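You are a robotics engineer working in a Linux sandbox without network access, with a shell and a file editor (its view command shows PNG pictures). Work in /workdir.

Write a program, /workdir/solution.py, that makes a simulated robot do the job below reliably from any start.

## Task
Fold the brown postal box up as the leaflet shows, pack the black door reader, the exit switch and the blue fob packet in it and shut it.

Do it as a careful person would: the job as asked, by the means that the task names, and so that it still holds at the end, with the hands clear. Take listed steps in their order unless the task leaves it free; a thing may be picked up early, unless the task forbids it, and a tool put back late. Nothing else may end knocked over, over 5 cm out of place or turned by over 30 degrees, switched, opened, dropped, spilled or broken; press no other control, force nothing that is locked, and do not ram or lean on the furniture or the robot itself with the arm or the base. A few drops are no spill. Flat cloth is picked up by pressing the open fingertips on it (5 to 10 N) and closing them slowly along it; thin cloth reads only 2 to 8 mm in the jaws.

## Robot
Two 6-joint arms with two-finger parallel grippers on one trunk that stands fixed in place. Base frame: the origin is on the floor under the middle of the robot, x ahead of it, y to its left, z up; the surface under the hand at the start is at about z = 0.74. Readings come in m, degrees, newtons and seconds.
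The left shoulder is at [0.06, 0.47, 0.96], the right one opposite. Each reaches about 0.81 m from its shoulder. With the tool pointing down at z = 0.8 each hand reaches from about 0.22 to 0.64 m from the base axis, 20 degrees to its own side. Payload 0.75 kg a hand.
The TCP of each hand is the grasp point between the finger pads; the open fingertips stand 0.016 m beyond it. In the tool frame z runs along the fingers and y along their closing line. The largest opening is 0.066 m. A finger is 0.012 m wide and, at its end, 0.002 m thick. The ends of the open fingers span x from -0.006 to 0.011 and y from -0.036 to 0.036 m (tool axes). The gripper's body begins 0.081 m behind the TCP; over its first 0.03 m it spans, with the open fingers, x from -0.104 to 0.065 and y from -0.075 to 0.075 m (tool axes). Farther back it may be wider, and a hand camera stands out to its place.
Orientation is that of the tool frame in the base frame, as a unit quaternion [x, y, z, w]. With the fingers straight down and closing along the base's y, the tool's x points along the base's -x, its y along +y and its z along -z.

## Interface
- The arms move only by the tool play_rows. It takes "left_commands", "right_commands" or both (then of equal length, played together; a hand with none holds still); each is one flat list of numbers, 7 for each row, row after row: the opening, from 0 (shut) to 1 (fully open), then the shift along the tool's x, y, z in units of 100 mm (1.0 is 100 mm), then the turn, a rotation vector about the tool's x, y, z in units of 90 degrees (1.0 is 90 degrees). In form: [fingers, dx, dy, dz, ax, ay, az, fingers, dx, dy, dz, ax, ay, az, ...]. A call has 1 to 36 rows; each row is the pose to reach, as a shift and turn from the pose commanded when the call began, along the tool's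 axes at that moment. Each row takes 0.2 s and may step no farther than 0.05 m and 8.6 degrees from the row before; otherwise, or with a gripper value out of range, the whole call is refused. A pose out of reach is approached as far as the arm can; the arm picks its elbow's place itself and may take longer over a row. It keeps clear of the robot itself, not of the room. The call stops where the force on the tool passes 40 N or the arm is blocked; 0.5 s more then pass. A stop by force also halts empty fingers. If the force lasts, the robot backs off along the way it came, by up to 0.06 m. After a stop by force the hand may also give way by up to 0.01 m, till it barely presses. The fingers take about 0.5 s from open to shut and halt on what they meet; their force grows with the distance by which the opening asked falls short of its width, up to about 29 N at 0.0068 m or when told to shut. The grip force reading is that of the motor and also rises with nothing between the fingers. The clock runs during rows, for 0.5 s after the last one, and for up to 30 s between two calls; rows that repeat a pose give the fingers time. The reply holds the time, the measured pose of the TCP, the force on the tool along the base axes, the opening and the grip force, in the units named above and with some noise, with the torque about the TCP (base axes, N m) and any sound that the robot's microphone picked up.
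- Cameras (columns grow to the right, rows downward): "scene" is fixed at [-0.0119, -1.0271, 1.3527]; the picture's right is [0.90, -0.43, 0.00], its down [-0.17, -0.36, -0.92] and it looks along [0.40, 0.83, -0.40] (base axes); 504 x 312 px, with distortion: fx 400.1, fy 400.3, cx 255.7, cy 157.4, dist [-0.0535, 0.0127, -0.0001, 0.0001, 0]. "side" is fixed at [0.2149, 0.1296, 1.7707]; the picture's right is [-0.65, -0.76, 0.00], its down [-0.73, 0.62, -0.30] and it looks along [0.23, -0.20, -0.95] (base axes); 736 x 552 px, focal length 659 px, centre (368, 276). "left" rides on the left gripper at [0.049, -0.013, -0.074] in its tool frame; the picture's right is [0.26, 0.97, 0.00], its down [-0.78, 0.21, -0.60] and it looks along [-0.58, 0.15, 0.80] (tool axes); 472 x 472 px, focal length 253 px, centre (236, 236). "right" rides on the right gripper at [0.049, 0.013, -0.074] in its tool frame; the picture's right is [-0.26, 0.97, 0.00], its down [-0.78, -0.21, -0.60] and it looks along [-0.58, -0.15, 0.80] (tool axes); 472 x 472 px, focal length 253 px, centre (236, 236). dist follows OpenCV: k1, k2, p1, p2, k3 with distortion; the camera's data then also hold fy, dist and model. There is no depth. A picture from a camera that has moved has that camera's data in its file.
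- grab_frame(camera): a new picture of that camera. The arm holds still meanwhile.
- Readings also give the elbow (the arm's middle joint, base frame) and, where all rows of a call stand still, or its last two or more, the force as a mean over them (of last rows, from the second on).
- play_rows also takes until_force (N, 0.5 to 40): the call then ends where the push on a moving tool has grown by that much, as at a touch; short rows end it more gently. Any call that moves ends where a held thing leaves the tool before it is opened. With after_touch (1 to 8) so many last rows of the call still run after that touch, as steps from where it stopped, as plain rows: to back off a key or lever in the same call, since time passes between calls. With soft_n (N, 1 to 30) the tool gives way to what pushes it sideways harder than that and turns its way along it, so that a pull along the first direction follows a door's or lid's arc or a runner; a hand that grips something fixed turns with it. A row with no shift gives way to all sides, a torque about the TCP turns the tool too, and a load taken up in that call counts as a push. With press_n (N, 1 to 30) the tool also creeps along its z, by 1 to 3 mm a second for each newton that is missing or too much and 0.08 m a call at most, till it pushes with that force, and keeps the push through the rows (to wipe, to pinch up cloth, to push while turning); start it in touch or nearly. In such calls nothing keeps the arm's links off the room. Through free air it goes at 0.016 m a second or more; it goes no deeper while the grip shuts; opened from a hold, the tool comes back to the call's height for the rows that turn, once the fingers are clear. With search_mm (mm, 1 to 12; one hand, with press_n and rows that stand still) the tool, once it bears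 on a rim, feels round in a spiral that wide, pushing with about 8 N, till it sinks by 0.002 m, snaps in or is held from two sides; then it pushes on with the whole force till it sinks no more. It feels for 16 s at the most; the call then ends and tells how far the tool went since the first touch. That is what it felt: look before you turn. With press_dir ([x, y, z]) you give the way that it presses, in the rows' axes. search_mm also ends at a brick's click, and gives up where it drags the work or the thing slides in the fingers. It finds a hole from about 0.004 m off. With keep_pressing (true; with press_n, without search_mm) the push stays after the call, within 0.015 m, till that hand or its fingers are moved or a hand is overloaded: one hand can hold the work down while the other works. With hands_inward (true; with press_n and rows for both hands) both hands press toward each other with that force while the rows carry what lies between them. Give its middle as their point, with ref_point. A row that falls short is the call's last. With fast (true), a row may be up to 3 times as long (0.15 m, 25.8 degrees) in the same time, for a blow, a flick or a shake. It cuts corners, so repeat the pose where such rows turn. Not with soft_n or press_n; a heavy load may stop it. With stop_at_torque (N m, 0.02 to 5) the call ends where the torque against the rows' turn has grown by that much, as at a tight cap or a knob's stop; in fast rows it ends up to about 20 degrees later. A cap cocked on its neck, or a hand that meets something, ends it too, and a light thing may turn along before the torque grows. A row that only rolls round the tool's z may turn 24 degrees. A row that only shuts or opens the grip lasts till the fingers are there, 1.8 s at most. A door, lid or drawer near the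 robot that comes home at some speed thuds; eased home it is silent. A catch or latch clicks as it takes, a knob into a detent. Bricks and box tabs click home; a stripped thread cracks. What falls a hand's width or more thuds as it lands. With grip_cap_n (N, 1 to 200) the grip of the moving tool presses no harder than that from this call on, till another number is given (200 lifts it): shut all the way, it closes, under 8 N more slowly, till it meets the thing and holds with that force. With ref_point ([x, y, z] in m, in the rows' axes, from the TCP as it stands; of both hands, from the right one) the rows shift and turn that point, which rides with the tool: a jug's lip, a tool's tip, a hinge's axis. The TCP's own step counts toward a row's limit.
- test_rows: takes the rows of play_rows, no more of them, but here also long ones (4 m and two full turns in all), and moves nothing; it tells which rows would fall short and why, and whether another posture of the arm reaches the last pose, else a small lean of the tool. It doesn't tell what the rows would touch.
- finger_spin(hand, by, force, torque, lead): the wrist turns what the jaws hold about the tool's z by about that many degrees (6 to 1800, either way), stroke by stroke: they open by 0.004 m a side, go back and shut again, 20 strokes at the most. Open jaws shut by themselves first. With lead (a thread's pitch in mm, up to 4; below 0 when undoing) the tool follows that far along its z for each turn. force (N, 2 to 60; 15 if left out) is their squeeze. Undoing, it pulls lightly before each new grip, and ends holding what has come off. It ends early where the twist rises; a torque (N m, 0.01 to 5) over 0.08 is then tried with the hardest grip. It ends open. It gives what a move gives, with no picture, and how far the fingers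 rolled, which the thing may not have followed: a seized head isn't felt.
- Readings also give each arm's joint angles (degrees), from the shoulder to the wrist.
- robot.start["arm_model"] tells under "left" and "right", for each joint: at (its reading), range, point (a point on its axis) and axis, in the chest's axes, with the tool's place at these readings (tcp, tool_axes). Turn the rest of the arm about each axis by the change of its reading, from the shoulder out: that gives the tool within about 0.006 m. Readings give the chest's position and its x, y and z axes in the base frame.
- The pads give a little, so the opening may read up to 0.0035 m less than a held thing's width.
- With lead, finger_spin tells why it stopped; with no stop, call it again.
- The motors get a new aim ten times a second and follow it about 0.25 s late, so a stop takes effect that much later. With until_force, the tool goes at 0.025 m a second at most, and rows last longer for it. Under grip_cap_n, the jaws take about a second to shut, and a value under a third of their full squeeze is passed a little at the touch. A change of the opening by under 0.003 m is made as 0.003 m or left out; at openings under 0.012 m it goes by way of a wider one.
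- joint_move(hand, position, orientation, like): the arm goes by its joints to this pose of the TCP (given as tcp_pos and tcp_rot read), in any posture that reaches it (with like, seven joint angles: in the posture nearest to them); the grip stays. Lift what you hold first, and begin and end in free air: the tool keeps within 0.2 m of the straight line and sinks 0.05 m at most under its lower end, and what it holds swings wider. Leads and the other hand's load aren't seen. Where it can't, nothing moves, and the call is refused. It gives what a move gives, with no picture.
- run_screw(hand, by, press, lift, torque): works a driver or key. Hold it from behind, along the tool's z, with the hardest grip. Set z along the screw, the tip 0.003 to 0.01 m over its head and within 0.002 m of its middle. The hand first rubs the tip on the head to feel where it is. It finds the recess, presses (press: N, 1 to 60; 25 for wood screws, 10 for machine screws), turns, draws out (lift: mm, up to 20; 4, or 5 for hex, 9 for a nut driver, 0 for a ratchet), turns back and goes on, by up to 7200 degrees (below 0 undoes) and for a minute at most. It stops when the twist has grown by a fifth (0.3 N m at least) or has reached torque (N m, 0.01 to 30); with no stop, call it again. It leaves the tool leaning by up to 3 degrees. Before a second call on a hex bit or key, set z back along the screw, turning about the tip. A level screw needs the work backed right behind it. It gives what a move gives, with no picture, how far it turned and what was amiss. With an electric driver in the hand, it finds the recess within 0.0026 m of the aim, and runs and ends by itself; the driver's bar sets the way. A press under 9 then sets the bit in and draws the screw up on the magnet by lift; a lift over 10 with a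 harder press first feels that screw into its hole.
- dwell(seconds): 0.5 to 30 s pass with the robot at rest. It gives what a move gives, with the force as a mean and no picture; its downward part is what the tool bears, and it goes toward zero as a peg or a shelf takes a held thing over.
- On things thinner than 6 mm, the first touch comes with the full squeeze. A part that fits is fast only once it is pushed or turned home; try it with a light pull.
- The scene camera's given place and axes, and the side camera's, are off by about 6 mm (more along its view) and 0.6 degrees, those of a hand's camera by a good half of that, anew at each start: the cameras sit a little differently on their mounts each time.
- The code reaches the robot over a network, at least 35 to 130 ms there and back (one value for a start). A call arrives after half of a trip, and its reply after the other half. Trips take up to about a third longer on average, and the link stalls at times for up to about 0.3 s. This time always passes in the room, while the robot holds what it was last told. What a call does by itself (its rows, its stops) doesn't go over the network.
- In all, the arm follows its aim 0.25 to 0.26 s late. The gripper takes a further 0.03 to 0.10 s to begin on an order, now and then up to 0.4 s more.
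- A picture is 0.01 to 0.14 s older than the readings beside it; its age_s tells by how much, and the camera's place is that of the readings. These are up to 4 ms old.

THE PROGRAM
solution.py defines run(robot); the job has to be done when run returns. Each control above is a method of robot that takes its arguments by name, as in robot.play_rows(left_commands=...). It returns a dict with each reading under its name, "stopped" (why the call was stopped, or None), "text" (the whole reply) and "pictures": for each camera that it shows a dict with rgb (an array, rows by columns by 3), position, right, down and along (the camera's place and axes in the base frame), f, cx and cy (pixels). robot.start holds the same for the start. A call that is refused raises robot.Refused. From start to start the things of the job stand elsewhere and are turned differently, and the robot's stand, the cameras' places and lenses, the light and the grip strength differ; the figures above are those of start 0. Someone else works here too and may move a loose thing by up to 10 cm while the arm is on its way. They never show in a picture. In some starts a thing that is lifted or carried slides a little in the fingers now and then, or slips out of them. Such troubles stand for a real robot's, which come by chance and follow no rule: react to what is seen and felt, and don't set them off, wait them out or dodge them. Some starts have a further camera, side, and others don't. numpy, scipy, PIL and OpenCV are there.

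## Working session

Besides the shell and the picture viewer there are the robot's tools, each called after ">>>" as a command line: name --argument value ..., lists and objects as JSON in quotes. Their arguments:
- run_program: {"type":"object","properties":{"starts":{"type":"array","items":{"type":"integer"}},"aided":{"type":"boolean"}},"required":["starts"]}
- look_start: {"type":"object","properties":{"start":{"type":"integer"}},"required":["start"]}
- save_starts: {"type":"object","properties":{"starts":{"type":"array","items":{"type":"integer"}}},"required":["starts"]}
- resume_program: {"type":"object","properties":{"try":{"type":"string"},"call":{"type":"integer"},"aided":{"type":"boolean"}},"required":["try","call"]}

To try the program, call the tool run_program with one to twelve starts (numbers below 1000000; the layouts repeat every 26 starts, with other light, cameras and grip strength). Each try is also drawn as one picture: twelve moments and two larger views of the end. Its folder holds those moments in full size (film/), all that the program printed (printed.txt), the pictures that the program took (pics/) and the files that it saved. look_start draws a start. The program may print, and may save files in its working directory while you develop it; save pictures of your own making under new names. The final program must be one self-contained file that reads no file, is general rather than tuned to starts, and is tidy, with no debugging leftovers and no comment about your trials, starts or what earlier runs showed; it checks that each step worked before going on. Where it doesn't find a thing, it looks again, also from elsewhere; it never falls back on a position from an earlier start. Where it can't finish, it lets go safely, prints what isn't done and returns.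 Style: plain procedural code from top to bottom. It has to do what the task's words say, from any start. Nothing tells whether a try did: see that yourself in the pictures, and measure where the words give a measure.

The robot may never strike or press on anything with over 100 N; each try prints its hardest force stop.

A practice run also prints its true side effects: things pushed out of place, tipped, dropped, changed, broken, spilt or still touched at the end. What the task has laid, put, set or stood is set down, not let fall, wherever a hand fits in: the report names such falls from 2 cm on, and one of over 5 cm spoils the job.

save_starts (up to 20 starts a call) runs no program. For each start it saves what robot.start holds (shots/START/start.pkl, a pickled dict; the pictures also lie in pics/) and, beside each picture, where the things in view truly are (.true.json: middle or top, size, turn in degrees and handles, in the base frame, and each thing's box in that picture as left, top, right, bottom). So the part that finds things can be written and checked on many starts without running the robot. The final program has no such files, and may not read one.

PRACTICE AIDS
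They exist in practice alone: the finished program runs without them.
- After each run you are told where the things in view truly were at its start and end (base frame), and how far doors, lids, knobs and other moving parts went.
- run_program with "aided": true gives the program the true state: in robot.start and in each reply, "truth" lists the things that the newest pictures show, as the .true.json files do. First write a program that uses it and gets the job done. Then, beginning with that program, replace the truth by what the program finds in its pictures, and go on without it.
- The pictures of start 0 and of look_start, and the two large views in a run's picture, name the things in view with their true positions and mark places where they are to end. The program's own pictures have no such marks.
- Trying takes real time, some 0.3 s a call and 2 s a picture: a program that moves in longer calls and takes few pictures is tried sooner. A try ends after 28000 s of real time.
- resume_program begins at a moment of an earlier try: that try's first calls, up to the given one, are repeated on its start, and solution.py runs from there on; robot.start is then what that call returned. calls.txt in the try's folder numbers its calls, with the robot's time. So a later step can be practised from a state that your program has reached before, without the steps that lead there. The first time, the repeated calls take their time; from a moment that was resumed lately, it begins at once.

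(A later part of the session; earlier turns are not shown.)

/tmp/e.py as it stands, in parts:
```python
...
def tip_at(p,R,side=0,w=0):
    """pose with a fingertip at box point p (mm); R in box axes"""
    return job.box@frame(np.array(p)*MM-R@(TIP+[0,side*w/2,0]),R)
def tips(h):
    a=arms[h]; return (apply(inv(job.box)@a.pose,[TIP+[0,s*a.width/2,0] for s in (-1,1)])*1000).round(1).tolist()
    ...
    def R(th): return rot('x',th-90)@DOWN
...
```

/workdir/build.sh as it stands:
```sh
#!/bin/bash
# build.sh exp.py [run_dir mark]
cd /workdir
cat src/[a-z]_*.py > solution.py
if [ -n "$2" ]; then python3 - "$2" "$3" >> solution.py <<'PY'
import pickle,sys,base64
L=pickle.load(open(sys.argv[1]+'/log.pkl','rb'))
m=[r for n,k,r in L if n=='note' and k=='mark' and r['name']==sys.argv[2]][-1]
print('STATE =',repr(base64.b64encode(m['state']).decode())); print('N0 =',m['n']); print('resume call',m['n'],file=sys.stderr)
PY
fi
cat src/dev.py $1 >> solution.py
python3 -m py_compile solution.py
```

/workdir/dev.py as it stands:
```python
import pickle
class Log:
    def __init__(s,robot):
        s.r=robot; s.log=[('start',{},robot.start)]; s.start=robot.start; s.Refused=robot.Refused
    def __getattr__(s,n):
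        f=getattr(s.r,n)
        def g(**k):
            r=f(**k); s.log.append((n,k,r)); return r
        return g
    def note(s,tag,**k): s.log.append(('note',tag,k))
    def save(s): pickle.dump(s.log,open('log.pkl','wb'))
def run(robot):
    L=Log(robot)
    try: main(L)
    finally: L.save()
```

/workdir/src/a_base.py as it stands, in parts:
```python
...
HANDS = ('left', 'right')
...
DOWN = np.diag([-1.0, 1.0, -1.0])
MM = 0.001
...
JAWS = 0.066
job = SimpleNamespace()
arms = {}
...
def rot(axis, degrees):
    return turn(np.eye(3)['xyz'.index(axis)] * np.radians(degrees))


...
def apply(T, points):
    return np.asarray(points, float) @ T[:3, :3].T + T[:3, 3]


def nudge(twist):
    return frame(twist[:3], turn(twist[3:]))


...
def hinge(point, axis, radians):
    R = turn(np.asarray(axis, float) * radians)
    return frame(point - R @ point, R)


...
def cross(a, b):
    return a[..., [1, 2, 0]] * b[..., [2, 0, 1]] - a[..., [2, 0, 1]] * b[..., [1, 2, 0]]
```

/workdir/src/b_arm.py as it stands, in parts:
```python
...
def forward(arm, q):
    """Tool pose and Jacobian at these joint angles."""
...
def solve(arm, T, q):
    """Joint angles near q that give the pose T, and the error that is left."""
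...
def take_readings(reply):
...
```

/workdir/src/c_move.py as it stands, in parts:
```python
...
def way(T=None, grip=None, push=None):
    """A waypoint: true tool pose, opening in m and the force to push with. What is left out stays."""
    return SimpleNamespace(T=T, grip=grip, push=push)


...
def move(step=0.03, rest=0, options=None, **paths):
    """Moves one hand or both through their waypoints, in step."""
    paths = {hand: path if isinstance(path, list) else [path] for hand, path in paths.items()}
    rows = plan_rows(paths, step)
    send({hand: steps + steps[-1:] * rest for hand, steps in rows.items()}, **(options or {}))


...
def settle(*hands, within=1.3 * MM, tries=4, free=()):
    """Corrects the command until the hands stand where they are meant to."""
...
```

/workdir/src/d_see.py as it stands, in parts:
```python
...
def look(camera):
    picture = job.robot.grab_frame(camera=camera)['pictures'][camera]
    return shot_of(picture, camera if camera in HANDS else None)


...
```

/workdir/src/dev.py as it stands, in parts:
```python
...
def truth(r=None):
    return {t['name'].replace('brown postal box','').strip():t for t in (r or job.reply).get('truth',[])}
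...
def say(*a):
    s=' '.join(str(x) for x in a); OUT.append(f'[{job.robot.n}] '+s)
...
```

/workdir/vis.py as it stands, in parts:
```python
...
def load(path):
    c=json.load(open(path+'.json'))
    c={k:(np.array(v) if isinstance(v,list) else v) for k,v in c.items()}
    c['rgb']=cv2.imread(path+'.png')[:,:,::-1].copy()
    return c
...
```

View /workdir/start0/pics/000_scene.png

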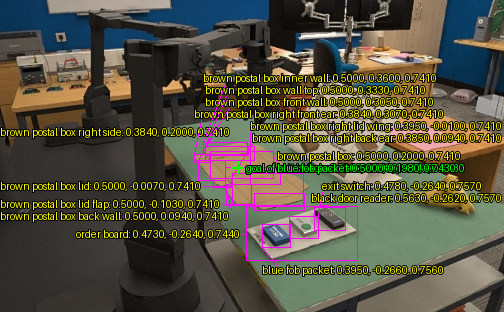

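View /workdir/start0/pics/000_side.png

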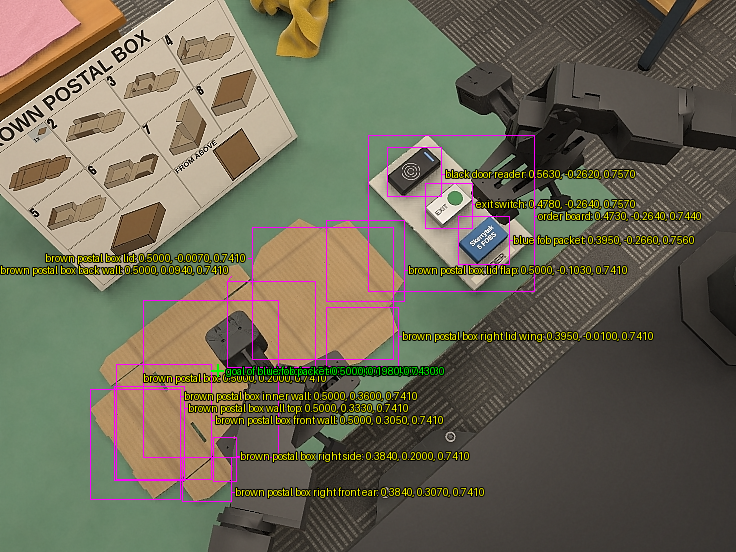

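```bash
cd /workdir; ls -la pics | head -50; cat vis.py
```

```text
total 15996
drwxr-xr-x 2 agent agent    4096 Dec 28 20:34 .
drwxr-xr-x 8 agent agent    4096 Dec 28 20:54 ..
-rw-r--r-- 1 agent agent  763425 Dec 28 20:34 blank_mean.png
-rw-r--r-- 1 agent agent 4019056 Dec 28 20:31 scene_a.png
-rw-r--r-- 1 agent agent 3356150 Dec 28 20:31 side_a.png
-rw-r--r-- 1 agent agent 4039088 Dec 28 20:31 side_b.png
-rw-r--r-- 1 agent agent 4179483 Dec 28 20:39 t.png
import numpy as np, cv2, json, pickle
def load(path):
    c=json.load(open(path+'.json'))
    c={k:(np.array(v) if isinstance(v,list) else v) for k,v in c.items()}
    c['rgb']=cv2.imread(path+'.png')[:,:,::-1].copy()
    return c
def project(c,P):
    d=np.asarray(P,float)-c['position']
    z=d@c['along']; x=d@c['right']/z; y=d@c['down']/z
    if 'dist' in c:
        k1,k2,p1,p2,k3=c['dist']; r2=x*x+y*y; s=1+k1*r2+k2*r2**2+k3*r2**3
        x,y=x*s+2*p1*x*y+p2*(r2+2*x*x), y*s+p1*(r2+2*y*y)+2*p2*x*y
    return np.stack([c['cx']+c['f']*x,c['cy']+c.get('fy',c['f'])*y],-1)
def rectify(c,x0,x1,y0,y1,z,res):
    xs=x1-res*np.arange(round((x1-x0)/res)); ys=y1-res*np.arange(round((y1-y0)/res))
    X,Y=np.meshgrid(xs,ys,indexing='ij')
    uv=project(c,np.stack([X,Y,0*X+z],-1)).astype(np.float32)-0.5
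    return cv2.remap(c['rgb'],uv[...,0],uv[...,1],cv2.INTER_CUBIC)
```

View /workdir/pics/blank_mean.png

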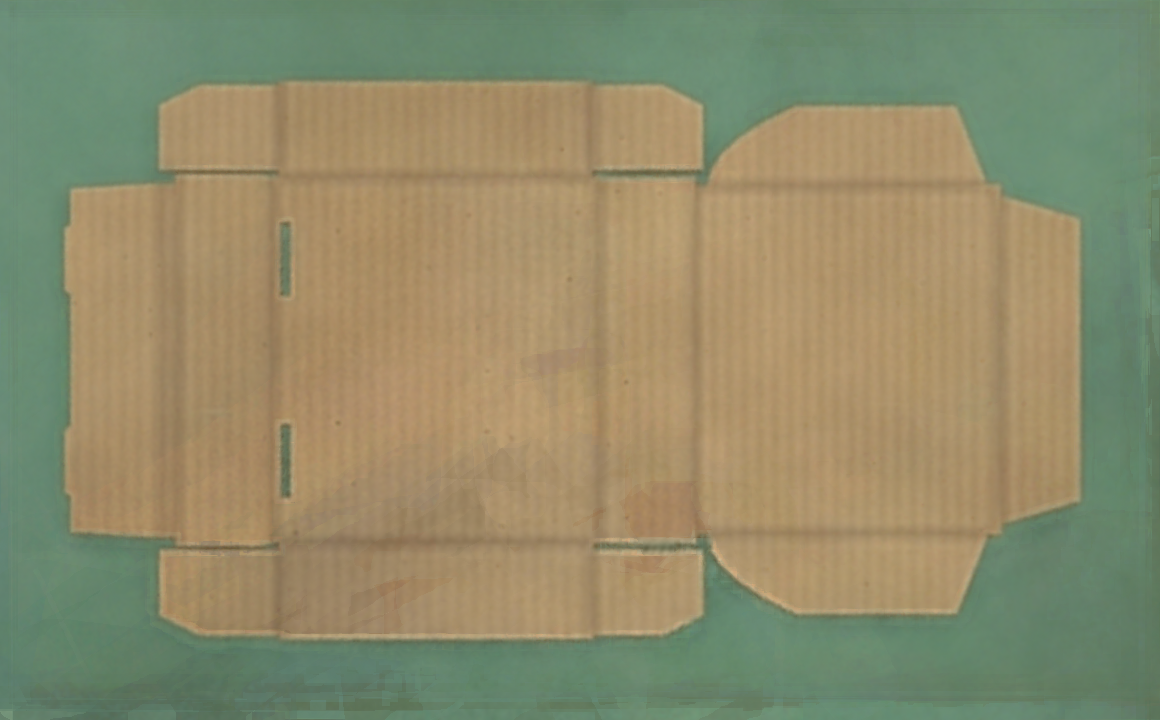

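```bash
cd /workdir; python3 - <<'E'
import json,glob,cv2,numpy as np
from vis import *
best=None
for s in range(26):
    f=glob.glob(f'shots/{s}/pics/*side*.png')[0]
    print(s,f) if s==0 else None
im=cv2.imread('shots/0/pics/'+[x.split('/')[-1] for x in glob.glob('shots/0/pics/*side*.png')][0])
src=np.float32([[-45,128],[225,-20],[298,138],[92,292]])
dst=np.float32([[0,0],[1200,0],[1200,850],[0,850]])
cv2.imwrite('pics/t.png',cv2.warpPerspective(im,cv2.getPerspectiveTransform(src,dst),(1200,850),flags=cv2.INTER_CUBIC))
E
```

```text
0 shots/0/pics/000_side.png
```

View /workdir/pics/t.png

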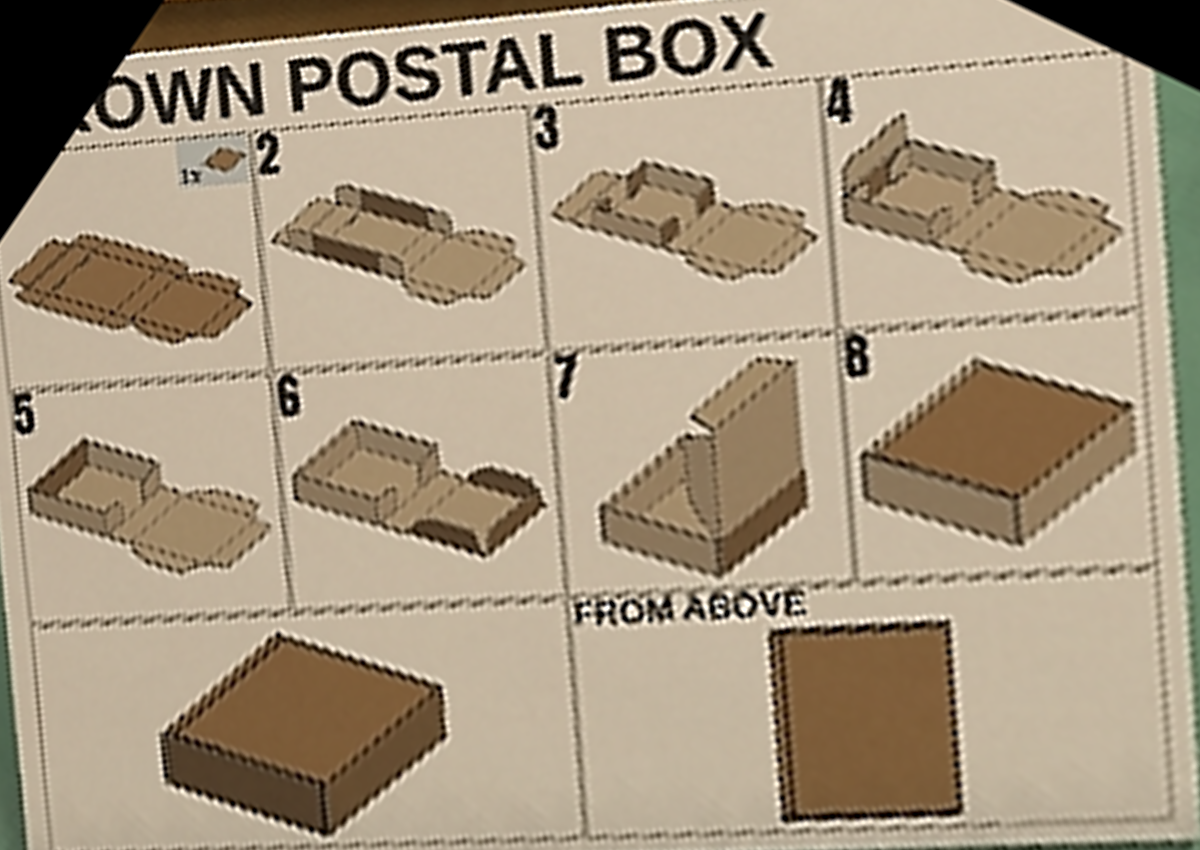

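```bash
cd /workdir; python3 - <<'E'
import pickle,numpy as np
s=pickle.load(open('shots/22/start.pkl','rb'))
m=s['arm_model']['left']
for k,v in m.items(): print(k,np.round(v,4).tolist())
E
ls runs/010_start22/pics runs/010_start22/film runs/009_start22/pics
```

```text
at [53.74, 25.56, 0.01, 67.0, 0.04, 88.78, 53.43]
range [[-175.0, 175.0], [-104.0, 70.0], [0.0, 0.0], [2.0, 178.0], [-175.0, 175.0], [-105.0, 126.0], [-175.0, 175.0]]
point [[0.06, 0.47, -0.0481], [0.06, 0.47, 0.0], [0.06, 0.47, 0.0], [0.1683, 0.3223, 0.2449], [0.2865, 0.1612, 0.236], [0.3456, 0.0807, 0.2315], [0.3441, 0.0826, 0.1268]]
axis [[0.0, 0.0, -1.0], [0.8063, 0.5915, 0.0], [0.0, 0.0, 0.0], [0.8063, 0.5915, 0.0], [-0.5909, 0.8055, 0.0447], [0.8063, 0.5915, -0.0006], [0.0143, -0.0185, 0.9997]]
runs/009_start22/pics:
034_side.json
034_side.png
052_left.json
052_left.png

runs/010_start22/film:
00_44s.png
01_49s.png
02_55s.png
03_66s.png
04_72s.png
05_78s.png
06_87s.png
07_95s.png
08_105s.png
09_117s.png
10_125s.png
11_132s.png

runs/010_start22/pics:
034_side.json
034_side.png
056_left.json
056_left.pngTraceback (most recent call last):
  File "<stdin>", line 4, in <module>
    return _wrapfunc(a, 'round', decimals=decimals, out=out)
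    return _wrapit(obj, method, *args, **kwds)
    result = getattr(arr, method)(*args, **kwds)
numpy._core._exceptions._UFuncOutputCastingError: Cannot cast ufunc 'multiply' output from dtype('float64') to dtype('bool') with casting rule 'same_kind'
```

```bash
cd /workdir; python3 - <<'E'
import pickle,numpy as np
s=pickle.load(open('shots/22/start.pkl','rb'))
m=s['arm_model']['left']
for k,v in m.items():
    if k not in ('at','range','point','axis'): print(k,v)
E
python3 -c "
import cv2
a=cv2.imread('runs/010_start22/film/01_49s.png'); print(a.shape)"
```

```text
slides [False, False, False, False, False, False, False]
tcp [0.3428, 0.0844, 0.0318]
tool_axes [[-0.9999, 0.0044, 0.0136], [0.0047, 0.9998, 0.0184], [-0.0135, 0.0185, -0.9997]]
(400, 640, 3)
```

View /workdir/runs/010_start22/film/02_55s.png

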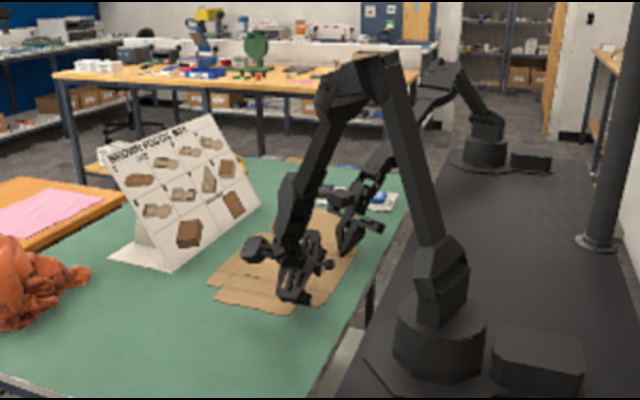

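```bash
cd /workdir; cat > src/f_panels.py <<'E'

# ---------------------------------------------------------------- the box's panels

X, Y, Z = np.eye(3)
CREASES = {  # panel: parent, middle of its crease on the flat blank (mm), direction in which it reaches out
    'near side': ('base', (-91.5, 0), -X), 'far side': ('base', (91.5, 0), X),
    'near front ear': ('near side', (-116.5, 78.5), Y), 'far front ear': ('far side', (116.5, 78.5), Y),
    'near back ear': ('near side', (-116.5, -78.5), -Y), 'far back ear': ('far side', (116.5, -78.5), -Y),
    'front wall': ('base', (0, 81.5), Y), 'wall top': ('front wall', (0, 129), Y),
    'inner wall': ('wall top', (0, 136), Y), 'back wall': ('base', (0, -81.5), -Y),
    'lid': ('back wall', (0, -130), -Y), 'lid flap': ('lid', (0, -283), -Y),
    'near wing': ('lid', (-87, -208), -X), 'far wing': ('lid', (87, -208), X)}


def folded(panel, angles):
    """Takes a panel's points from the flat blank to where these fold angles (degrees) put them."""
    if panel == 'base':
        return np.eye(4)
    parent, middle, out = CREASES[panel]
    crease = np.array([*middle, 1.5]) * MM
    return folded(parent, angles) @ hinge(crease, cross(out, Z), np.radians(angles.get(panel, 0)))

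E
cat > clear.py <<'E'

def hand_spheres(hand,w):
    S=[(3-0.07*d,s*(w*500+1+0.21*d),17-d,5+0.27*d) for s in(-1,1) for d in (4,12,22,35,50,68,84)]
    S+=[(0,42,-90,30),(0,-42,-90,30),(0,0,-100,36),(0,0,-135,33),(0,0,-170,33),(0,0,-205,36),(-82,0,-105,30),(-45,0,-115,22),(52,-13 if hand=='left' else 13,-80,19)]
    return np.array(S)*MM
def arm_spheres(hand,q,w):
    a=arms[hand]; T=np.eye(4); P=[]
    for j in range(6):
        P.append(apply(T,a.points[j])); T=T@hinge(a.points[j],a.axes[j],q[j]-a.at[j])
    S=hand_spheres(hand,w); S[:,:3]=apply(T@a.tool,S[:,:3])
    return np.vstack([S,[[*(P[2]+(P[4]-P[2])*t),0.033] for t in np.linspace(0,0.9,7)]])
def gap(qs=None):
    A,B=[arm_spheres(h,(qs or {}).get(h,arms[h].q+arms[h].offsets),arms[h].grip*JAWS) for h in HANDS]
    return round(1000*(np.linalg.norm(A[:,None,:3]-B[None,:,:3],axis=2)-A[:,None,3]-B[None,:,3]).min())
NAMES={'right':'near','left':'far'}
def angles():
    out={}
    for n,t in truth().items():
        if 'now' in t: out[n.replace('right','near').replace('left','far').replace('lid wing','wing')]=t['now']
    return out
def s2(tag,h,*names):
    A=angles(); b=truth().get('')
    say(tag,tips(h)[0] if arms[h].width<0.001 else tips(h),'F',arms[h].force,[A.get(n) for n in names],b and (b['centre'],b['yaw'],b.get('tilt')),'gap',gap(),job.reply['stopped'] or '',*[l for l in job.reply['text'].split('\n') if 'sound' in l or 'hear' in l])
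def heading(deg,lean=0,roll=0):
    """tool leaning by lean with its tips toward heading deg; closing line level unless rolled"""
    return rot('z',deg)@rot('y',-lean)@DOWN@rot('z',roll)
def pin2(h,p,R,w=0,force=15):
    x,y=p; back=R[:,2]*-60
    move(**{h:[way(tip_at(np.array([x,y,12])+back,R),w),way(tip_at([x,y,12],R))]}); settle(h,within=2*MM)
    move(step=0.005,**{h:[way(tip_at([x,y,5],R)),way(push=[0,0,-force])]})
E
cat > e8.py <<'E'
def main(robot):
    h='left'; N=('near side','near front ear')
    pin2('right',(10,-55),heading(58,40),0,20); s2('pin','right')
    Y0=-20
    R0=heading(-90,25)
    def P(th,r,tilt,z=0.8):
        F=folded('near side',{'near side':th})
        return tip_at(apply(F,np.array([-91.5-r,Y0,z+2])*MM)/MM,rot('y',tilt)@R0)
    move(left=[way(tip_at([-150,Y0,70],R0),0),way(P(0,57,0,6))]); settle(h); s2('above',h,*N)
    move(left=way(P(0,57,0)),step=0.004); s2('down',h,*N)
    move(left=way(P(0,46,0)),step=0.004); s2('in',h,*N)
    for th in (4,8,12,17,22,28,35):
        move(left=way(P(th,46,th*0.8)),step=0.003); s2(f'up {th}',h,*N)
    look(h); look('right')
    move(left=way(P(35,62,28)),step=0.004); s2('off',h,*N)
    job.reply=robot.dwell(seconds=5); s2('dwell',h,*N)
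E
cat cal.py clear.py e8.py > /tmp/e.py; ./build.sh /tmp/e.py runs/007_start22 cal
```

```text
resume call 26
```

>>> resume_program --try "runs/007_start22" --call 26 --aided true

```text
start 22: the program ran to its end; ended at 76 s after 21 calls; force stops 0; side effects: kitbox is still touched; picture: runs/011_start22/film.png
truly, at the start (base frame, m): brown postal box middle [0.45, 0.15, 0.741], turned -180.0 degrees; black door reader middle [0.512, -0.274, 0.757], turned -86.0 degrees; brown postal box inside top [0.45, 0.148, 0.743], turned -180.0 degrees; exit switch middle [0.427, -0.279, 0.757], turned -86.0 degrees; blue fob packet middle [0.344, -0.284, 0.756], turned -86.0 degrees; brown postal box lid flap middle [0.45, -0.153, 0.741], turned to 0.0 degrees (shut 90.0, open 0.0); order board middle [0.422, -0.279, 0.744], turned -86.0 degrees; brown postal box right back ear middle [0.335, 0.044, 0.741], turned to 0.0 degrees (shut 90.0, open 0.0); brown postal box right side middle [0.334, 0.15, 0.741], turned to 0.0 degrees (shut 90.0, open 0.0); brown postal box back wall middle [0.45, 0.044, 0.741], turned to -0.0 degrees (shut 90.0, open 0.0); brown postal box lid middle [0.45, -0.057, 0.741], turned to 0.0 degrees (shut 90.0, open 0.0); brown postal box right lid wing middle [0.345, -0.06, 0.741], turned to 0.0 degrees (shut 90.0, open 0.0); brown postal box right front ear middle [0.334, 0.257, 0.741], turned to -0.0 degrees (shut 90.0, open 0.0); brown postal box left lid wing middle [0.555, -0.06, 0.741], turned to 0.0 degrees (shut 90.0, open 0.0); brown postal box front wall middle [0.45, 0.255, 0.741], turned to -0.0 degrees (shut 90.0, open 0.0); brown postal box left back ear middle [0.565, 0.044, 0.741], turned to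 0.0 degrees (shut 90.0, open 0.0)
truly, at the end (base frame, m): brown postal box middle [0.45, 0.15, 0.741], turned 180.0 degrees; black door reader middle [0.512, -0.274, 0.757], turned -86.0 degrees; brown postal box inside top [0.45, 0.148, 0.743], turned 180.0 degrees; exit switch middle [0.427, -0.279, 0.757], turned -86.0 degrees; blue fob packet middle [0.344, -0.284, 0.756], turned -86.0 degrees; brown postal box back wall middle [0.45, 0.044, 0.741], turned to 0.0 degrees (shut 90.0, open 0.0); brown postal box right side middle [0.334, 0.15, 0.742], turned to 0.3 degrees (shut 90.0, open 0.0); brown postal box right back ear middle [0.335, 0.045, 0.742], turned to 0.0 degrees (shut 90.0, open 0.0); brown postal box left back ear middle [0.566, 0.045, 0.741], turned to 0.0 degrees (shut 90.0, open 0.0); brown postal box left side middle [0.566, 0.15, 0.741], turned to 0.0 degrees (shut 90.0, open 0.0); brown postal box right front ear middle [0.335, 0.257, 0.742], turned to 0.0 degrees (shut 90.0, open 0.0); brown postal box lid middle [0.45, -0.056, 0.742], turned to -0.0 degrees (shut 90.0, open 0.0); brown postal box front wall middle [0.45, 0.256, 0.742], turned to -0.0 degrees (shut 90.0, open 0.0); brown postal box left lid wing middle [0.555, -0.06, 0.742], turned to 0.0 degrees (shut 90.0, open 0.0); brown postal box right lid wing middle [0.345, -0.06, 0.742], turned to 0.0 degrees (shut 90.0, open 0.0); brown postal box wall top middle [0.45, 0.283, 0.742], turned to -0.0 degrees (shut 90.0, open 0.0)
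truly, parts that move: brown postal box lid flap turns from 90 (shut) to 0 (open) degrees: 0 at the start, 0 to 0 on the way, 0 at the end; brown postal box right back ear turns from 90 (shut) to 0 (open) degrees: 0 at the start, 0 to 0 on the way, 0 at the end; brown postal box right side turns from 90 (shut) to 0 (open) degrees: 0 at the start, 0 to 0.3 on the way, 0.3 at the end; brown postal box back wall turns from 90 (shut) to 0 (open) degrees: -0 at the start, -0 to -0 on the way, 0 at the end; brown postal box lid turns from 90 (shut) to 0 (open) degrees: 0 at the start, 0 to 0 on the way, -0 at the end; brown postal box right lid wing turns from 90 (shut) to 0 (open) degrees: 0 at the start, 0 to 0 on the way, 0 at the end; brown postal box right front ear turns from 90 (shut) to 0 (open) degrees: -0 at the start, -0 to -0 on the way, 0 at the end; brown postal box left lid wing turns from 90 (shut) to 0 (open) degrees: 0 at the start, 0 to 0 on the way, 0 at the end
```

```bash
cd /workdir; cat $(ls -d runs/* | tail -1)/out.txt
```

```text
[32] pin [9.0, -54.2, 6.9] F [-1.1 -0.5 20. ] [] ([0.45, 0.15, 0.741], -180.0, 0) gap 205 
[34] above [-148.5, -20.4, 8.0] F [ 0.4 -0.5  1. ] [0.0, 0.0] ([0.45, 0.15, 0.741], -180.0, 0) gap 56 
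[35] down [-148.9, -19.9, 2.7] F [-0.1 -0.7  2.4] [0.0, 0.0] ([0.45, 0.15, 0.741], -180.0, 0) gap 53 
[36] in [-144.5, -22.5, 2.0] F [-5.9  3.9  5.9] [0.0, 0.0] ([0.45, 0.15, 0.741], 180.0, 0) gap 47 
[37] up 4 [-141.0, -21.3, 3.6] F [-3.1  1.7  1.2] [0.2, 0.0] ([0.45, 0.15, 0.741], 180.0, 0) gap 41 
[38] up 8 [-138.9, -21.0, 7.6] F [-1.   0.7  1.2] [0.3, 0.0] ([0.45, 0.15, 0.741], 180.0, 0) gap 37 
[39] up 12 [-137.7, -20.5, 10.3] F [-2.2  1.6  1.2] [0.3, 0.0] ([0.45, 0.15, 0.741], 180.0, 0) gap 32 
[40] up 17 [-136.8, -21.1, 14.5] F [-1.6  2.   1.1] [0.3, 0.0] ([0.45, 0.15, 0.741], 180.0, 0) gap 28 
[41] up 22 [-134.6, -21.0, 17.6] F [-2.7  1.1  1.1] [0.3, 0.0] ([0.45, 0.15, 0.741], 180.0, 0) gap 24 
[42] up 28 [-132.8, -21.4, 22.4] F [-1.6  0.5  0.7] [0.3, 0.0] ([0.45, 0.15, 0.741], 180.0, 0) gap 18 
[43] up 35 [-130.0, -22.2, 27.4] F [-2.7  1.1  0.7] [0.3, 0.0] ([0.45, 0.15, 0.741], 180.0, 0) gap 2 
[46] off [-142.9, -22.2, 35.7] F [ 2.2 -1.2 -1.2] [0.3, 0.0] ([0.45, 0.15, 0.741], 180.0, 0) gap 16 
[47] dwell [-142.9, -22.2, 35.7] F [ 2.2 -1.2 -1.2] [0.3, 0.0] ([0.45, 0.15, 0.741], 180.0, 0) gap 16 
```

```bash
cd /workdir; cat e5.py; cat runs/008_start22/out.txt | cut -c1-230
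```

```text
def main(robot):
    h='left'; a=arms[h]; N=('inner wall','wall top','front wall')
    pin('right',(0,-70),lean('right',[0,-70,0],28,55),10); st('pin','right')
    for tilt in (15,30,45):
        # finger at tool +y is the one at +Y; pad faces -Y
        R=rot('x',-tilt)@DOWN
        b=truth()['']['centre']; dy=(b[1]-0.15)*1000
        def P(y,z): return tip_at([0,y+dy,z],R,1,JAWS)
        move(left=[way(P(192,60),JAWS),way(P(192,8))]); settle(h); st(f'above {tilt}',h,*N)
        move(left=way(P(192,0),push=[0,0,-2]),step=0.004); st('down',h,*N)
        for y in (186,182,178,174,170,165,160):
            move(left=way(P(y,0)),step=0.004); st(f'in {y}',h,*N)
        look(h)
        move(left=way(P(160,10),push=[0,0,0]),step=0.004); st(f'up',h,*N)
        move(left=way(P(195,10)),step=0.01); st(f'out',h,*N)
        move(left=way(P(195,60)))
[30] pin [[1.4, -67.7, 5.7], [1.4, -67.7, 5.7]] w 0.0 F [-2.7 -3.4 14. ] g 24.3 {} ([0.45, 0.15, 0.741], -180.0, 0) 
[33] above 15 [[0.7, 127.8, 25.4], [1.1, 191.5, 8.1]] w 66.0 F [ 0.2  0.5 -0.9] g 0.1 {'inner wall': -0.0, 'wall top': -0.0, 'front wall': 0.0} ([0.45, 0.15, 0.741], -180.0, 0) 
[34] down [[2.2, 128.7, 17.4], [2.3, 192.4, 0.5]] w 66.0 F [-1.2  0.3  0.9] g 0.1 {'inner wall': -0.0, 'wall top': -0.0, 'front wall': 0.0} ([0.45, 0.15, 0.741], -180.0, 0) 
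[35] in 186 [[2.1, 129.0, 16.8], [2.3, 192.8, 0.1]] w 66.0 F [-5.   2.9  5.5] g 0.0 {'inner wall': -0.0, 'wall top': -0.0, 'front wall': 0.0} ([0.45, 0.15, 0.741], -180.0, 0) 
[36] in 182 [[2.4, 127.1, 16.4], [2.3, 191.0, -0.1]] w 66.0 F [-3.   3.9  4.6] g 0.1 {'inner wall': -0.0, 'wall top': -0.0, 'front wall': -0.0} ([0.45, 0.15, 0.741], -180.0, 0) 
[37] in 178 [[2.9, 123.6, 16.6], [2.7, 187.5, 0.1]] w 66.0 F [-4.2  5.1  6.1] g 0.1 {'inner wall': -0.0, 'wall top': -0.0, 'front wall': -0.0} ([0.45, 0.15, 0.741], -180.0, 0) 
[38] in 174 [[3.4, 120.7, 16.8], [3.2, 184.6, 0.3]] w 66.0 F [-3.6  3.   4.4] g 0.1 {'inner wall': -0.0, 'wall top': -0.0, 'front wall': -0.0} ([0.45, 0.15, 0.741], -180.0, 0) 
[39] in 170 [[3.9, 118.7, 16.6], [3.3, 182.6, 0.2]] w 66.0 F [-4.2  7.   6.1] g 0.1 {'inner wall': -0.0, 'wall top': -0.0, 'front wall': -0.0} ([0.45, 0.15, 0.741], -180.0, 0) 
[40] in 165 [[4.5, 118.6, 16.4], [3.4, 182.5, 0.2]] w 66.0 F [-5.4  9.   9.5] g 0.3 {'inner wall': -0.0, 'wall top': -0.0, 'front wall': -0.0} ([0.45, 0.15, 0.741], 180.0, 0) 
[41] in 160 [[5.1, 118.3, 15.6], [3.7, 182.4, -0.2]] w 66.0 F [-7.9 10.1  9.5] g 0.4 {'inner wall': -0.0, 'wall top': -0.0, 'front wall': -0.0} ([0.45, 0.15, 0.741], 180.0, 0) 
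[43] up [[5.4, 117.4, 20.8], [4.2, 181.5, 5.1]] w 66.0 F [-1.  10.5 -1.2] g 0.5 {'inner wall': 0.4, 'wall top': 0.8, 'front wall': 2.5} ([0.45, 0.149, 0.741], 180.0, 0) 
[44] out [[1.5, 131.3, 27.4], [1.5, 195.1, 10.3]] w 66.0 F [ 3.2 -1.1 -1.6] g 0.1 {'inner wall': 1.3, 'wall top': 1.3, 'front wall': 0.5} ([0.451, 0.149, 0.741], 180.0, 0) 
[50] above 30 [[0.5, 135.0, 41.6], [0.6, 192.3, 8.8]] w 66.0 F [ 1.   0.6 -2. ] g 0.1 {'inner wall': 1.3, 'wall top': 1.3, 'front wall': 0.5} ([0.451, 0.149, 0.741], 180.0, 0) 
[51] down [[-0.9, 135.8, 33.4], [-1.3, 193.2, 0.8]] w 66.0 F [-1.9  0.1  4.6] g 0.0 {'inner wall': 1.3, 'wall top': 1.3, 'front wall': 0.5} ([0.451, 0.149, 0.741], 180.0, 0) 
[52] in 186 [[0.9, 133.1, 33.2], [0.6, 190.7, 0.9]] w 66.0 F [-1.8  1.5  1.4] g 0.0 {'inner wall': 1.3, 'wall top': 1.3, 'front wall': 0.5} ([0.451, 0.149, 0.741], 180.0, 0) 
[53] in 182 [[0.1, 126.9, 33.1], [0.3, 184.5, 0.9]] w 66.0 F [-4.1  2.6  2.7] g 0.1 {'inner wall': 1.3, 'wall top': 1.3, 'front wall': 0.5} ([0.451, 0.149, 0.741], 180.0, 0) 
[54] in 178 [[0.9, 123.1, 33.0], [1.1, 180.7, 0.8]] w 66.0 F [-2.6  1.8  2.3] g 0.1 {'inner wall': 1.3, 'wall top': 1.3, 'front wall': 0.5} ([0.451, 0.149, 0.741], 180.0, 0) 
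[55] in 174 [[1.5, 123.1, 32.9], [1.3, 180.7, 0.7]] w 66.0 F [-4.6  4.8  4.9] g 0.0 {'inner wall': 1.3, 'wall top': 1.3, 'front wall': 0.5} ([0.451, 0.149, 0.741], 180.0, 0) 
[56] in 170 [[2.3, 123.1, 33.1], [1.7, 180.7, 1.0]] w 66.0 F [-5.4  6.3  5.8] g 0.0 {'inner wall': 1.3, 'wall top': 1.3, 'front wall': 0.5} ([0.451, 0.149, 0.741], 180.0, 0) 
[57] in 165 [[4.0, 122.7, 32.6], [2.6, 180.4, 0.6]] w 66.0 F [-7.5  8.3  5.2] g 0.5 {'inner wall': 1.3, 'wall top': 1.3, 'front wall': 0.8} ([0.451, 0.149, 0.741], 180.0, 0) 
[58] in 160 [[5.5, 122.0, 32.6], [3.8, 179.8, 0.7]] w 66.0 F [-7.9 11.1  9.1] g 0.1 {'inner wall': 1.3, 'wall top': 1.3, 'front wall': 1.1} ([0.451, 0.149, 0.741], 179.0, 0) 
[60] up [[8.3, 118.2, 42.3], [7.1, 175.9, 10.2]] w 66.0 F [-0.1  6.6 -0.8] g 0.6 {'inner wall': 3.7, 'wall top': 4.3, 'front wall': 6.0} ([0.452, 0.148, 0.741], 179.0, 0) 
[61] out [[2.3, 136.2, 44.8], [1.9, 193.4, 11.9]] w 66.0 F [ 2.7  0.  -2.1] g 0.0 {'inner wall': 1.1, 'wall top': 1.0, 'front wall': 0.3} ([0.452, 0.148, 0.741], 179.0, 0) 
[67] above 45 [[-0.3, 143.3, 54.4], [-0.2, 190.0, 7.7]] w 66.0 F [ 2.2 -0.4 -1.5] g 0.2 {'inner wall': 1.1, 'wall top': 1.0, 'front wall': 0.3} ([0.452, 0.149, 0.741], 179.0, 0) 
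[68] down [[0.0, 144.7, 47.7], [0.2, 191.5, 1.6]] w 65.6 F [-4.6  0.9  6.5] g 0.1 {'inner wall': 1.1, 'wall top': 1.0, 'front wall': 0.3} ([0.452, 0.149, 0.741], 179.0, 0) 
[69] in 186 [[0.4, 144.7, 47.7], [0.5, 191.4, 1.6]] w 65.6 F [-6.7  7.3 11.2] g 0.0 {'inner wall': 1.1, 'wall top': 1.0, 'front wall': 0.3} ([0.452, 0.149, 0.741], 179.0, 0) 
[70] in 182 [[1.4, 144.2, 47.2], [1.2, 190.6, 1.3]] w 65.3 F [-7.6  8.  13.6] g 0.0 {'inner wall': 1.1, 'wall top': 1.0, 'front wall': 0.3} ([0.452, 0.149, 0.741], 179.0, 0) 
[71] in 178 [[2.8, 143.8, 47.3], [2.2, 190.3, 1.4]] w 65.3 F [-7.2 11.8 16.2] g 0.0 {'inner wall': 1.1, 'wall top': 1.0, 'front wall': 0.3} ([0.452, 0.149, 0.741], 179.0, 0) 
[72] in 174 [[3.6, 143.0, 47.0], [2.7, 189.5, 1.1]] w 65.3 F [-8.9 10.7 15.5] g 0.0 {'inner wall': 1.1, 'wall top': 1.0, 'front wall': 0.3} ([0.452, 0.149, 0.741], 179.0, 0) 
[73] in 170 [[5.0, 142.2, 47.1], [3.9, 188.7, 1.3]] w 65.3 F [-8.8 11.9 16.5] g 0.1 {'inner wall': 1.1, 'wall top': 1.0, 'front wall': 0.3} ([0.452, 0.149, 0.741], 179.0, 0) 
[74] in 165 [[7.9, 136.0, 47.5], [6.6, 182.9, 1.4]] w 65.8 F [-5.8 11.7 14.8] g 0.1 {'inner wall': 1.1, 'wall top': 1.0, 'front wall': 0.3} ([0.452, 0.149, 0.741], 179.0, 0) 
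[75] in 160 [[8.3, 127.7, 47.5], [7.8, 174.7, 1.4]] w 65.8 F [-3.4  8.8  9.6] g 0.0 {'inner wall': 1.1, 'wall top': 1.4, 'front wall': 3.4} ([0.452, 0.149, 0.741], 179.0, 0) 
[77] up [[2.0, 114.2, 56.1], [2.4, 161.2, 9.8]] w 66.0 F [ 3.3  2.3 -3.2] g 0.0 {'inner wall': 3.3, 'wall top': 3.9, 'front wall': 7.8} ([0.452, 0.149, 0.743], 179.0, 1) 
[78] out [[0.8, 144.7, 57.2], [0.6, 191.4, 10.5]] w 66.0 F [ 1.1  0.  -1.6] g 0.1 {'inner wall': 1.2, 'wall top': 1.1, 'front wall': 0.5} ([0.452, 0.149, 0.741], 179.0, 0) 
```

```bash
cd /workdir; cat > an6.py <<'E'
import pickle,sys,glob
exec(''.join(open(f).read() for f in sorted(glob.glob('src/[a-z]_*.py'))))
np.set_printoptions(precision=2,suppress=True,linewidth=170)
L=pickle.load(open('runs/007_start22/log.pkl','rb'))
m=[r for n,k,r in L if n=='note' and k=='mark'][-1]
D=[]
for run in ('008','009','010','011'):
    j,a=pickle.loads(m['state']); arms.update(a)
    for n,k,r in pickle.load(open(glob.glob(f'runs/{run}*')[0]+'/log.pkl','rb')):
        if n!='play_rows': continue
        take_readings(r)
        for h in HANDS:
            arm=arms[h]
            if h+'_commands' in k:
                c=np.array(k[h+'_commands'][-6:]); arm.sent=arm.sent@nudge(np.r_[c[:3]/10,c[3:]*np.pi/2])
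                if r['stopped']: arm.sent=arm.read; continue
                qc=solve(arm,arm.sent,arm.q)[0]; J=forward(arm,arm.q)[1]
                D.append(np.r_[qc-arm.q, -J.T@np.r_[arm.force,r[h+'_moment']]])
D=np.array(D); print(len(D))
for j in range(6):
    x,y=D[:,j],D[:,6+j]; ok=np.ones(len(x),bool)
    for _ in range(4):
        A=np.c_[y,np.ones(len(y))]; c=np.linalg.lstsq(A[ok],x[ok],rcond=None)[0]; e=x-A@c; ok=np.abs(e)<3*np.median(np.abs(e))+1e-4
    print(j,'kp',1/c[0],'off deg',np.degrees(c[1]),'res deg',np.degrees(e[ok].std()),'range deg',np.degrees([x.min(),x.max()]),ok.mean())
E
python3 an6.py
```

```text
156
0 kp 71.13786454701676 off deg -0.10344395144043636 res deg 0.3951648824519331 range deg [-2.14  4.3 ] 0.9807692307692307
1 kp 224.63514850261032 off deg -0.07583295689969868 res deg 0.6423816366501316 range deg [-2.41  2.83] 0.9166666666666666
2 kp 138.21095747837626 off deg 0.03113232475595139 res deg 0.2697689551713572 range deg [-2.11  2.42] 0.8461538461538461
3 kp 3295.2746213065325 off deg -0.49472610717190524 res deg 0.7640401696959177 range deg [-1.96  3.44] 0.9807692307692307
4 kp 213.17467854375022 off deg -0.13016929776231317 res deg 0.34978477868810476 range deg [-2.71  3.87] 0.8717948717948718
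5 kp 32.5471026184671 off deg 0.4388123820702675 res deg 0.6311171277195093 range deg [-1.18  4.42] 0.9487179487179487
```

```bash
cd /workdir; cat >> an6.py <<'E'
print()
for j in range(6):
    x,y=D[:,j],D[:,6+j]; A=np.c_[x,np.ones(len(x))]; c=np.linalg.lstsq(A,y,rcond=None)[0]; print(j,c,(y-A@c).std(),y.std())
A=np.c_[D[:,:6],np.ones(len(D))]
for j in range(6):
    c=np.linalg.lstsq(A,D[:,6+j],rcond=None)[0]; print(j,c,(D[:,6+j]-A@c).std())
A=np.c_[D[:,6:],np.ones(len(D))]
for j in range(6):
    c=np.linalg.lstsq(A,D[:,j],rcond=None)[0]; print(j,np.degrees(c),np.degrees((D[:,j]-A@c).std()))
E
python3 an6.py | tail -18
```

```text
0 [60.31  0.15] 0.5024976498380039 1.2376024090318742
1 [62.4   0.54] 1.6921276670980407 2.000913753924898
2 [59.86 -0.4 ] 1.065742888338425 1.3683039859109398
3 [-0.32  0.21] 0.4478036708478867 0.4478292927777514
4 [12.85 -0.03] 0.6535223267260267 0.6738182890188796
5 [ 2.98 -0.03] 0.1488790156507242 0.15590433056472128
0 [ 61.94  -5.31  -3.24 -13.92 -10.9   -0.53  -0.02] 0.41942576759516403
1 [ 41.2   82.15  87.25 -17.09   0.05  -2.5    0.19] 1.285421630669096
2 [  2.26  14.39  99.49 -28.72  56.89 -13.52  -0.24] 0.7523111080064591
3 [17.02 -1.13 -9.49  2.56 -7.59  6.49  0.04] 0.20967023971391271
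4 [ 10.59 -19.92  37.75 -12.74  45.13  -0.29  -0.12] 0.38360009832926145
5 [-2.59  0.9  -0.65  2.14  1.77  4.17  0.  ] 0.1373256968517567
0 [ 0.62  0.04  0.02  0.56 -0.01  0.02 -0.12] 0.41323231211440953
1 [-0.15  0.46 -0.46 -0.47 -0.12 -0.04 -0.31] 0.7020428144010693
2 [-0.18 -0.09  0.49  0.46  0.03 -0.59  0.25] 0.606610462268805
3 [-0.24  0.06 -0.08  0.41  0.26 -0.41 -0.43] 0.8351343387389584
4 [-0.07  0.09 -0.22 -0.17  0.47  0.34 -0.26] 0.6950804001180704
5 [-0.1  -0.11  0.17  1.19 -0.17  1.95  0.46] 0.7811683695420698
```

```bash
cd /workdir; cat > an7.py <<'E'
import pickle,sys,glob
exec(''.join(open(f).read() for f in sorted(glob.glob('src/[a-z]_*.py'))))
np.set_printoptions(precision=2,suppress=True,linewidth=190)
L=pickle.load(open('runs/007_start22/log.pkl','rb'))
m=[r for n,k,r in L if n=='note' and k=='mark'][-1]
j,a=pickle.loads(m['state']); arms.update(a); i=26
for n,k,r in pickle.load(open(glob.glob(f'runs/008*')[0]+'/log.pkl','rb')):
    if n in('note','start'): continue
    i+=1
    if n!='play_rows': continue
    take_readings(r)
    for h in HANDS:
        arm=arms[h]
        if h+'_commands' in k:
            c=np.array(k[h+'_commands'][-6:]); arm.sent=arm.sent@nudge(np.r_[c[:3]/10,c[3:]*np.pi/2])
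            qc=solve(arm,arm.sent,arm.q)[0]; J=forward(arm,arm.q)[1]
            if i in (29,30,33,38,39,40,41,43,44,50,54,56,58,60,67,69,71,73,77): print(i,h[0],np.degrees(qc-arm.q),-J.T@np.r_[arm.force,r[h+'_moment']],arm.force,r[h+'_moment'],(arm.sent-arm.read)[:3,3]*1000)
    if i==58: t=r['text']
print(t)
E
python3 an7.py
```

```text
29 r [ 0.4  -1.97  1.49  0.56 -1.48 -0.31] [-0.12 -0.54 -0.39 -0.04 -0.12 -0.02] [-0.6 -0.5 -0.7] [0.07, -0.03, -0.01] [-2.42  6.78 15.54]
30 r [ 0.29  1.11  2.23  0.47 -0.18 -0.01] [-0.14  8.54  4.07 -0.02  0.5   0.03] [-2.7 -3.4 14. ] [0.02, -0.06, 0.02] [-12.32  -9.21 -26.69]
33 l [-0.46 -1.02 -0.38 -1.81  0.02  1.31] [ 0.25 -0.34 -0.14  0.07  0.07 -0.01] [ 0.2  0.5 -0.9] [-0.03, -0.02, 0.02] [6.82 5.89 7.85]
38 l [ 1.34  0.66 -0.69 -1.2   0.03  1.14] [ 0.62  0.98 -0.9   0.31 -0.76 -0.03] [-3.6  3.   4.4] [0.12, 0.03, 0.02] [-1.4  -7.31 -3.07]
39 l [ 1.6   0.69 -0.79 -1.17  0.05  1.04] [ 2.07  1.33 -1.28  0.89 -0.9  -0.01] [-4.2  7.   6.1] [0.28, 0.03, -0.01] [-1.67 -9.35 -2.9 ]
40 l [ 2.18  0.81 -1.02 -0.97 -0.03  1.09] [ 2.75  2.39 -1.32  1.05 -1.18 -0.09] [-5.4  9.   9.5] [0.39, 0.06, 0.07] [ -2.03 -14.18  -2.84]
41 l [ 2.63  0.76 -0.96 -0.27 -0.4   0.74] [ 2.83  1.85 -2.46  1.24 -1.69 -0.14] [-7.9 10.1  9.5] [0.5, 0.04, 0.12] [ -2.49 -18.9   -2.28]
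43 l [ 2.57 -1.58 -0.49 -0.05 -0.28  1.11] [ 3.97 -1.26 -1.86  1.62 -0.22  0.04] [-1.  10.5 -1.2] [0.19, -0.05, -0.04] [  1.19 -20.42  13.78]
44 l [-0.46 -1.04  0.43 -1.25 -0.01  0.49] [ 0.07 -0.02  1.07 -0.11  0.68 -0.01] [ 3.2 -1.1 -1.6] [0.01, -0.03, 0.02] [1.32 6.03 5.21]
50 l [-0.38 -1.07 -0.09 -1.42 -0.27  1.34] [ 0.34 -0.66 -0.04  0.17  0.29  0.04] [ 1.   0.6 -2. ] [-0.01, 0.01, -0.05] [4.17 5.32 6.18]
54 l [ 0.33  0.4  -0.62 -1.   -0.21  0.77] [ 0.24  0.41 -0.7   0.31 -0.43  0.04] [-2.6  1.8  2.3] [0.09, 0.0, -0.05] [ 1.68 -0.52 -2.04]
56 l [ 1.42  0.54 -0.82 -0.7  -0.48  0.77] [ 1.63  1.11 -1.51  0.77 -0.78 -0.06] [-5.4  6.3  5.8] [0.2, 0.1, 0.01] [ 0.7  -8.51 -2.18]
58 l [ 2.6   0.57 -0.88 -0.28 -0.63  0.64] [ 3.2   1.78 -2.25  1.38 -0.94 -0.16] [-7.9 11.1  9.1] [0.5, 0.17, 0.07] [ -1.79 -17.5   -1.83]
60 l [ 2.16 -1.07 -0.69 -0.5   0.33  1.15] [ 2.54 -0.58 -0.68  1.    0.5   0.08] [-0.1  6.6 -0.8] [0.2, 0.0, -0.09] [ -0.24 -15.92  10.23]
67 l [-0.45 -1.19  0.09 -1.05 -0.66  0.83] [ 0.07 -0.19  0.6  -0.1   0.38  0.08] [ 2.2 -0.4 -1.5] [-0.02, -0.02, -0.09] [3.53 5.74 5.21]
69 l [ 1.14  0.52 -0.41 -0.84 -1.23  0.53] [ 1.91  2.94 -0.97  0.7  -1.3  -0.2 ] [-6.7  7.3 11.2] [0.37, 0.29, -0.02] [-0.42 -4.61 -5.81]
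71 l [ 2.17  0.46 -0.42 -0.75 -1.39  0.66] [ 3.66  4.82 -0.34  0.79 -1.31 -0.25] [-7.2 11.8 16.2] [0.56, 0.33, 0.0] [ -2.4  -11.63  -5.53]
73 l [ 3.06  0.49 -0.48 -0.58 -1.44  0.71] [ 3.45  4.66 -0.91  1.03 -1.46 -0.24] [-8.8 11.9 16.5] [0.68, 0.35, -0.02] [ -4.18 -18.05  -5.35]
77 l [ 0.5  -1.05  0.11 -1.14  0.05  1.14] [ 1.44 -0.7   0.67  0.19  1.08  0.09] [ 3.3  2.3 -3.2] [0.07, -0.08, -0.05] [-1.41 -2.03  5.56]
clock: 78.0
left_tcp_pos: [0.4583, 0.3067, 0.7729]
left_tcp_rot: [0.002, 0.966, -0.258, -0.009]
left_wrist_force: [-7.9, 11.1, 9.1]
left_moment: [0.5, 0.17, 0.07]
left_grip_width: 0.066
left_grasp_force: 0.1
left_joint angles: [9.0, 33.6, 0.0, 106.8, 44.3, 45.1, -24.8]
left_elbow: [0.2729, 0.436, 1.177]
right_tcp_pos: [0.4541, 0.0698, 0.76]
right_tcp_rot: [-0.436, 0.871, 0.109, 0.197]
right_wrist_force: [-1.0, -3.8, 14.5]
right_moment: [-0.07, 0.03, 0.01]
right_grip_width: 0.0
right_grasp_force: 24.1
right_joint angles: [53.7, 64.6, 0.0, 44.0, 1.0, 45.5, 0.0]
right_elbow: [0.2359, -0.2312, 1.035]
left joints allow a turn about the tool's z of: [150.0, -200.0]
chest position: [-0.0005, 0.0, 0.96]
chest axes: [[1.0, 0.0, 0.0005], [0.0, 1.0, 0.0], [-0.0005, 0.0, 1.0]]
```

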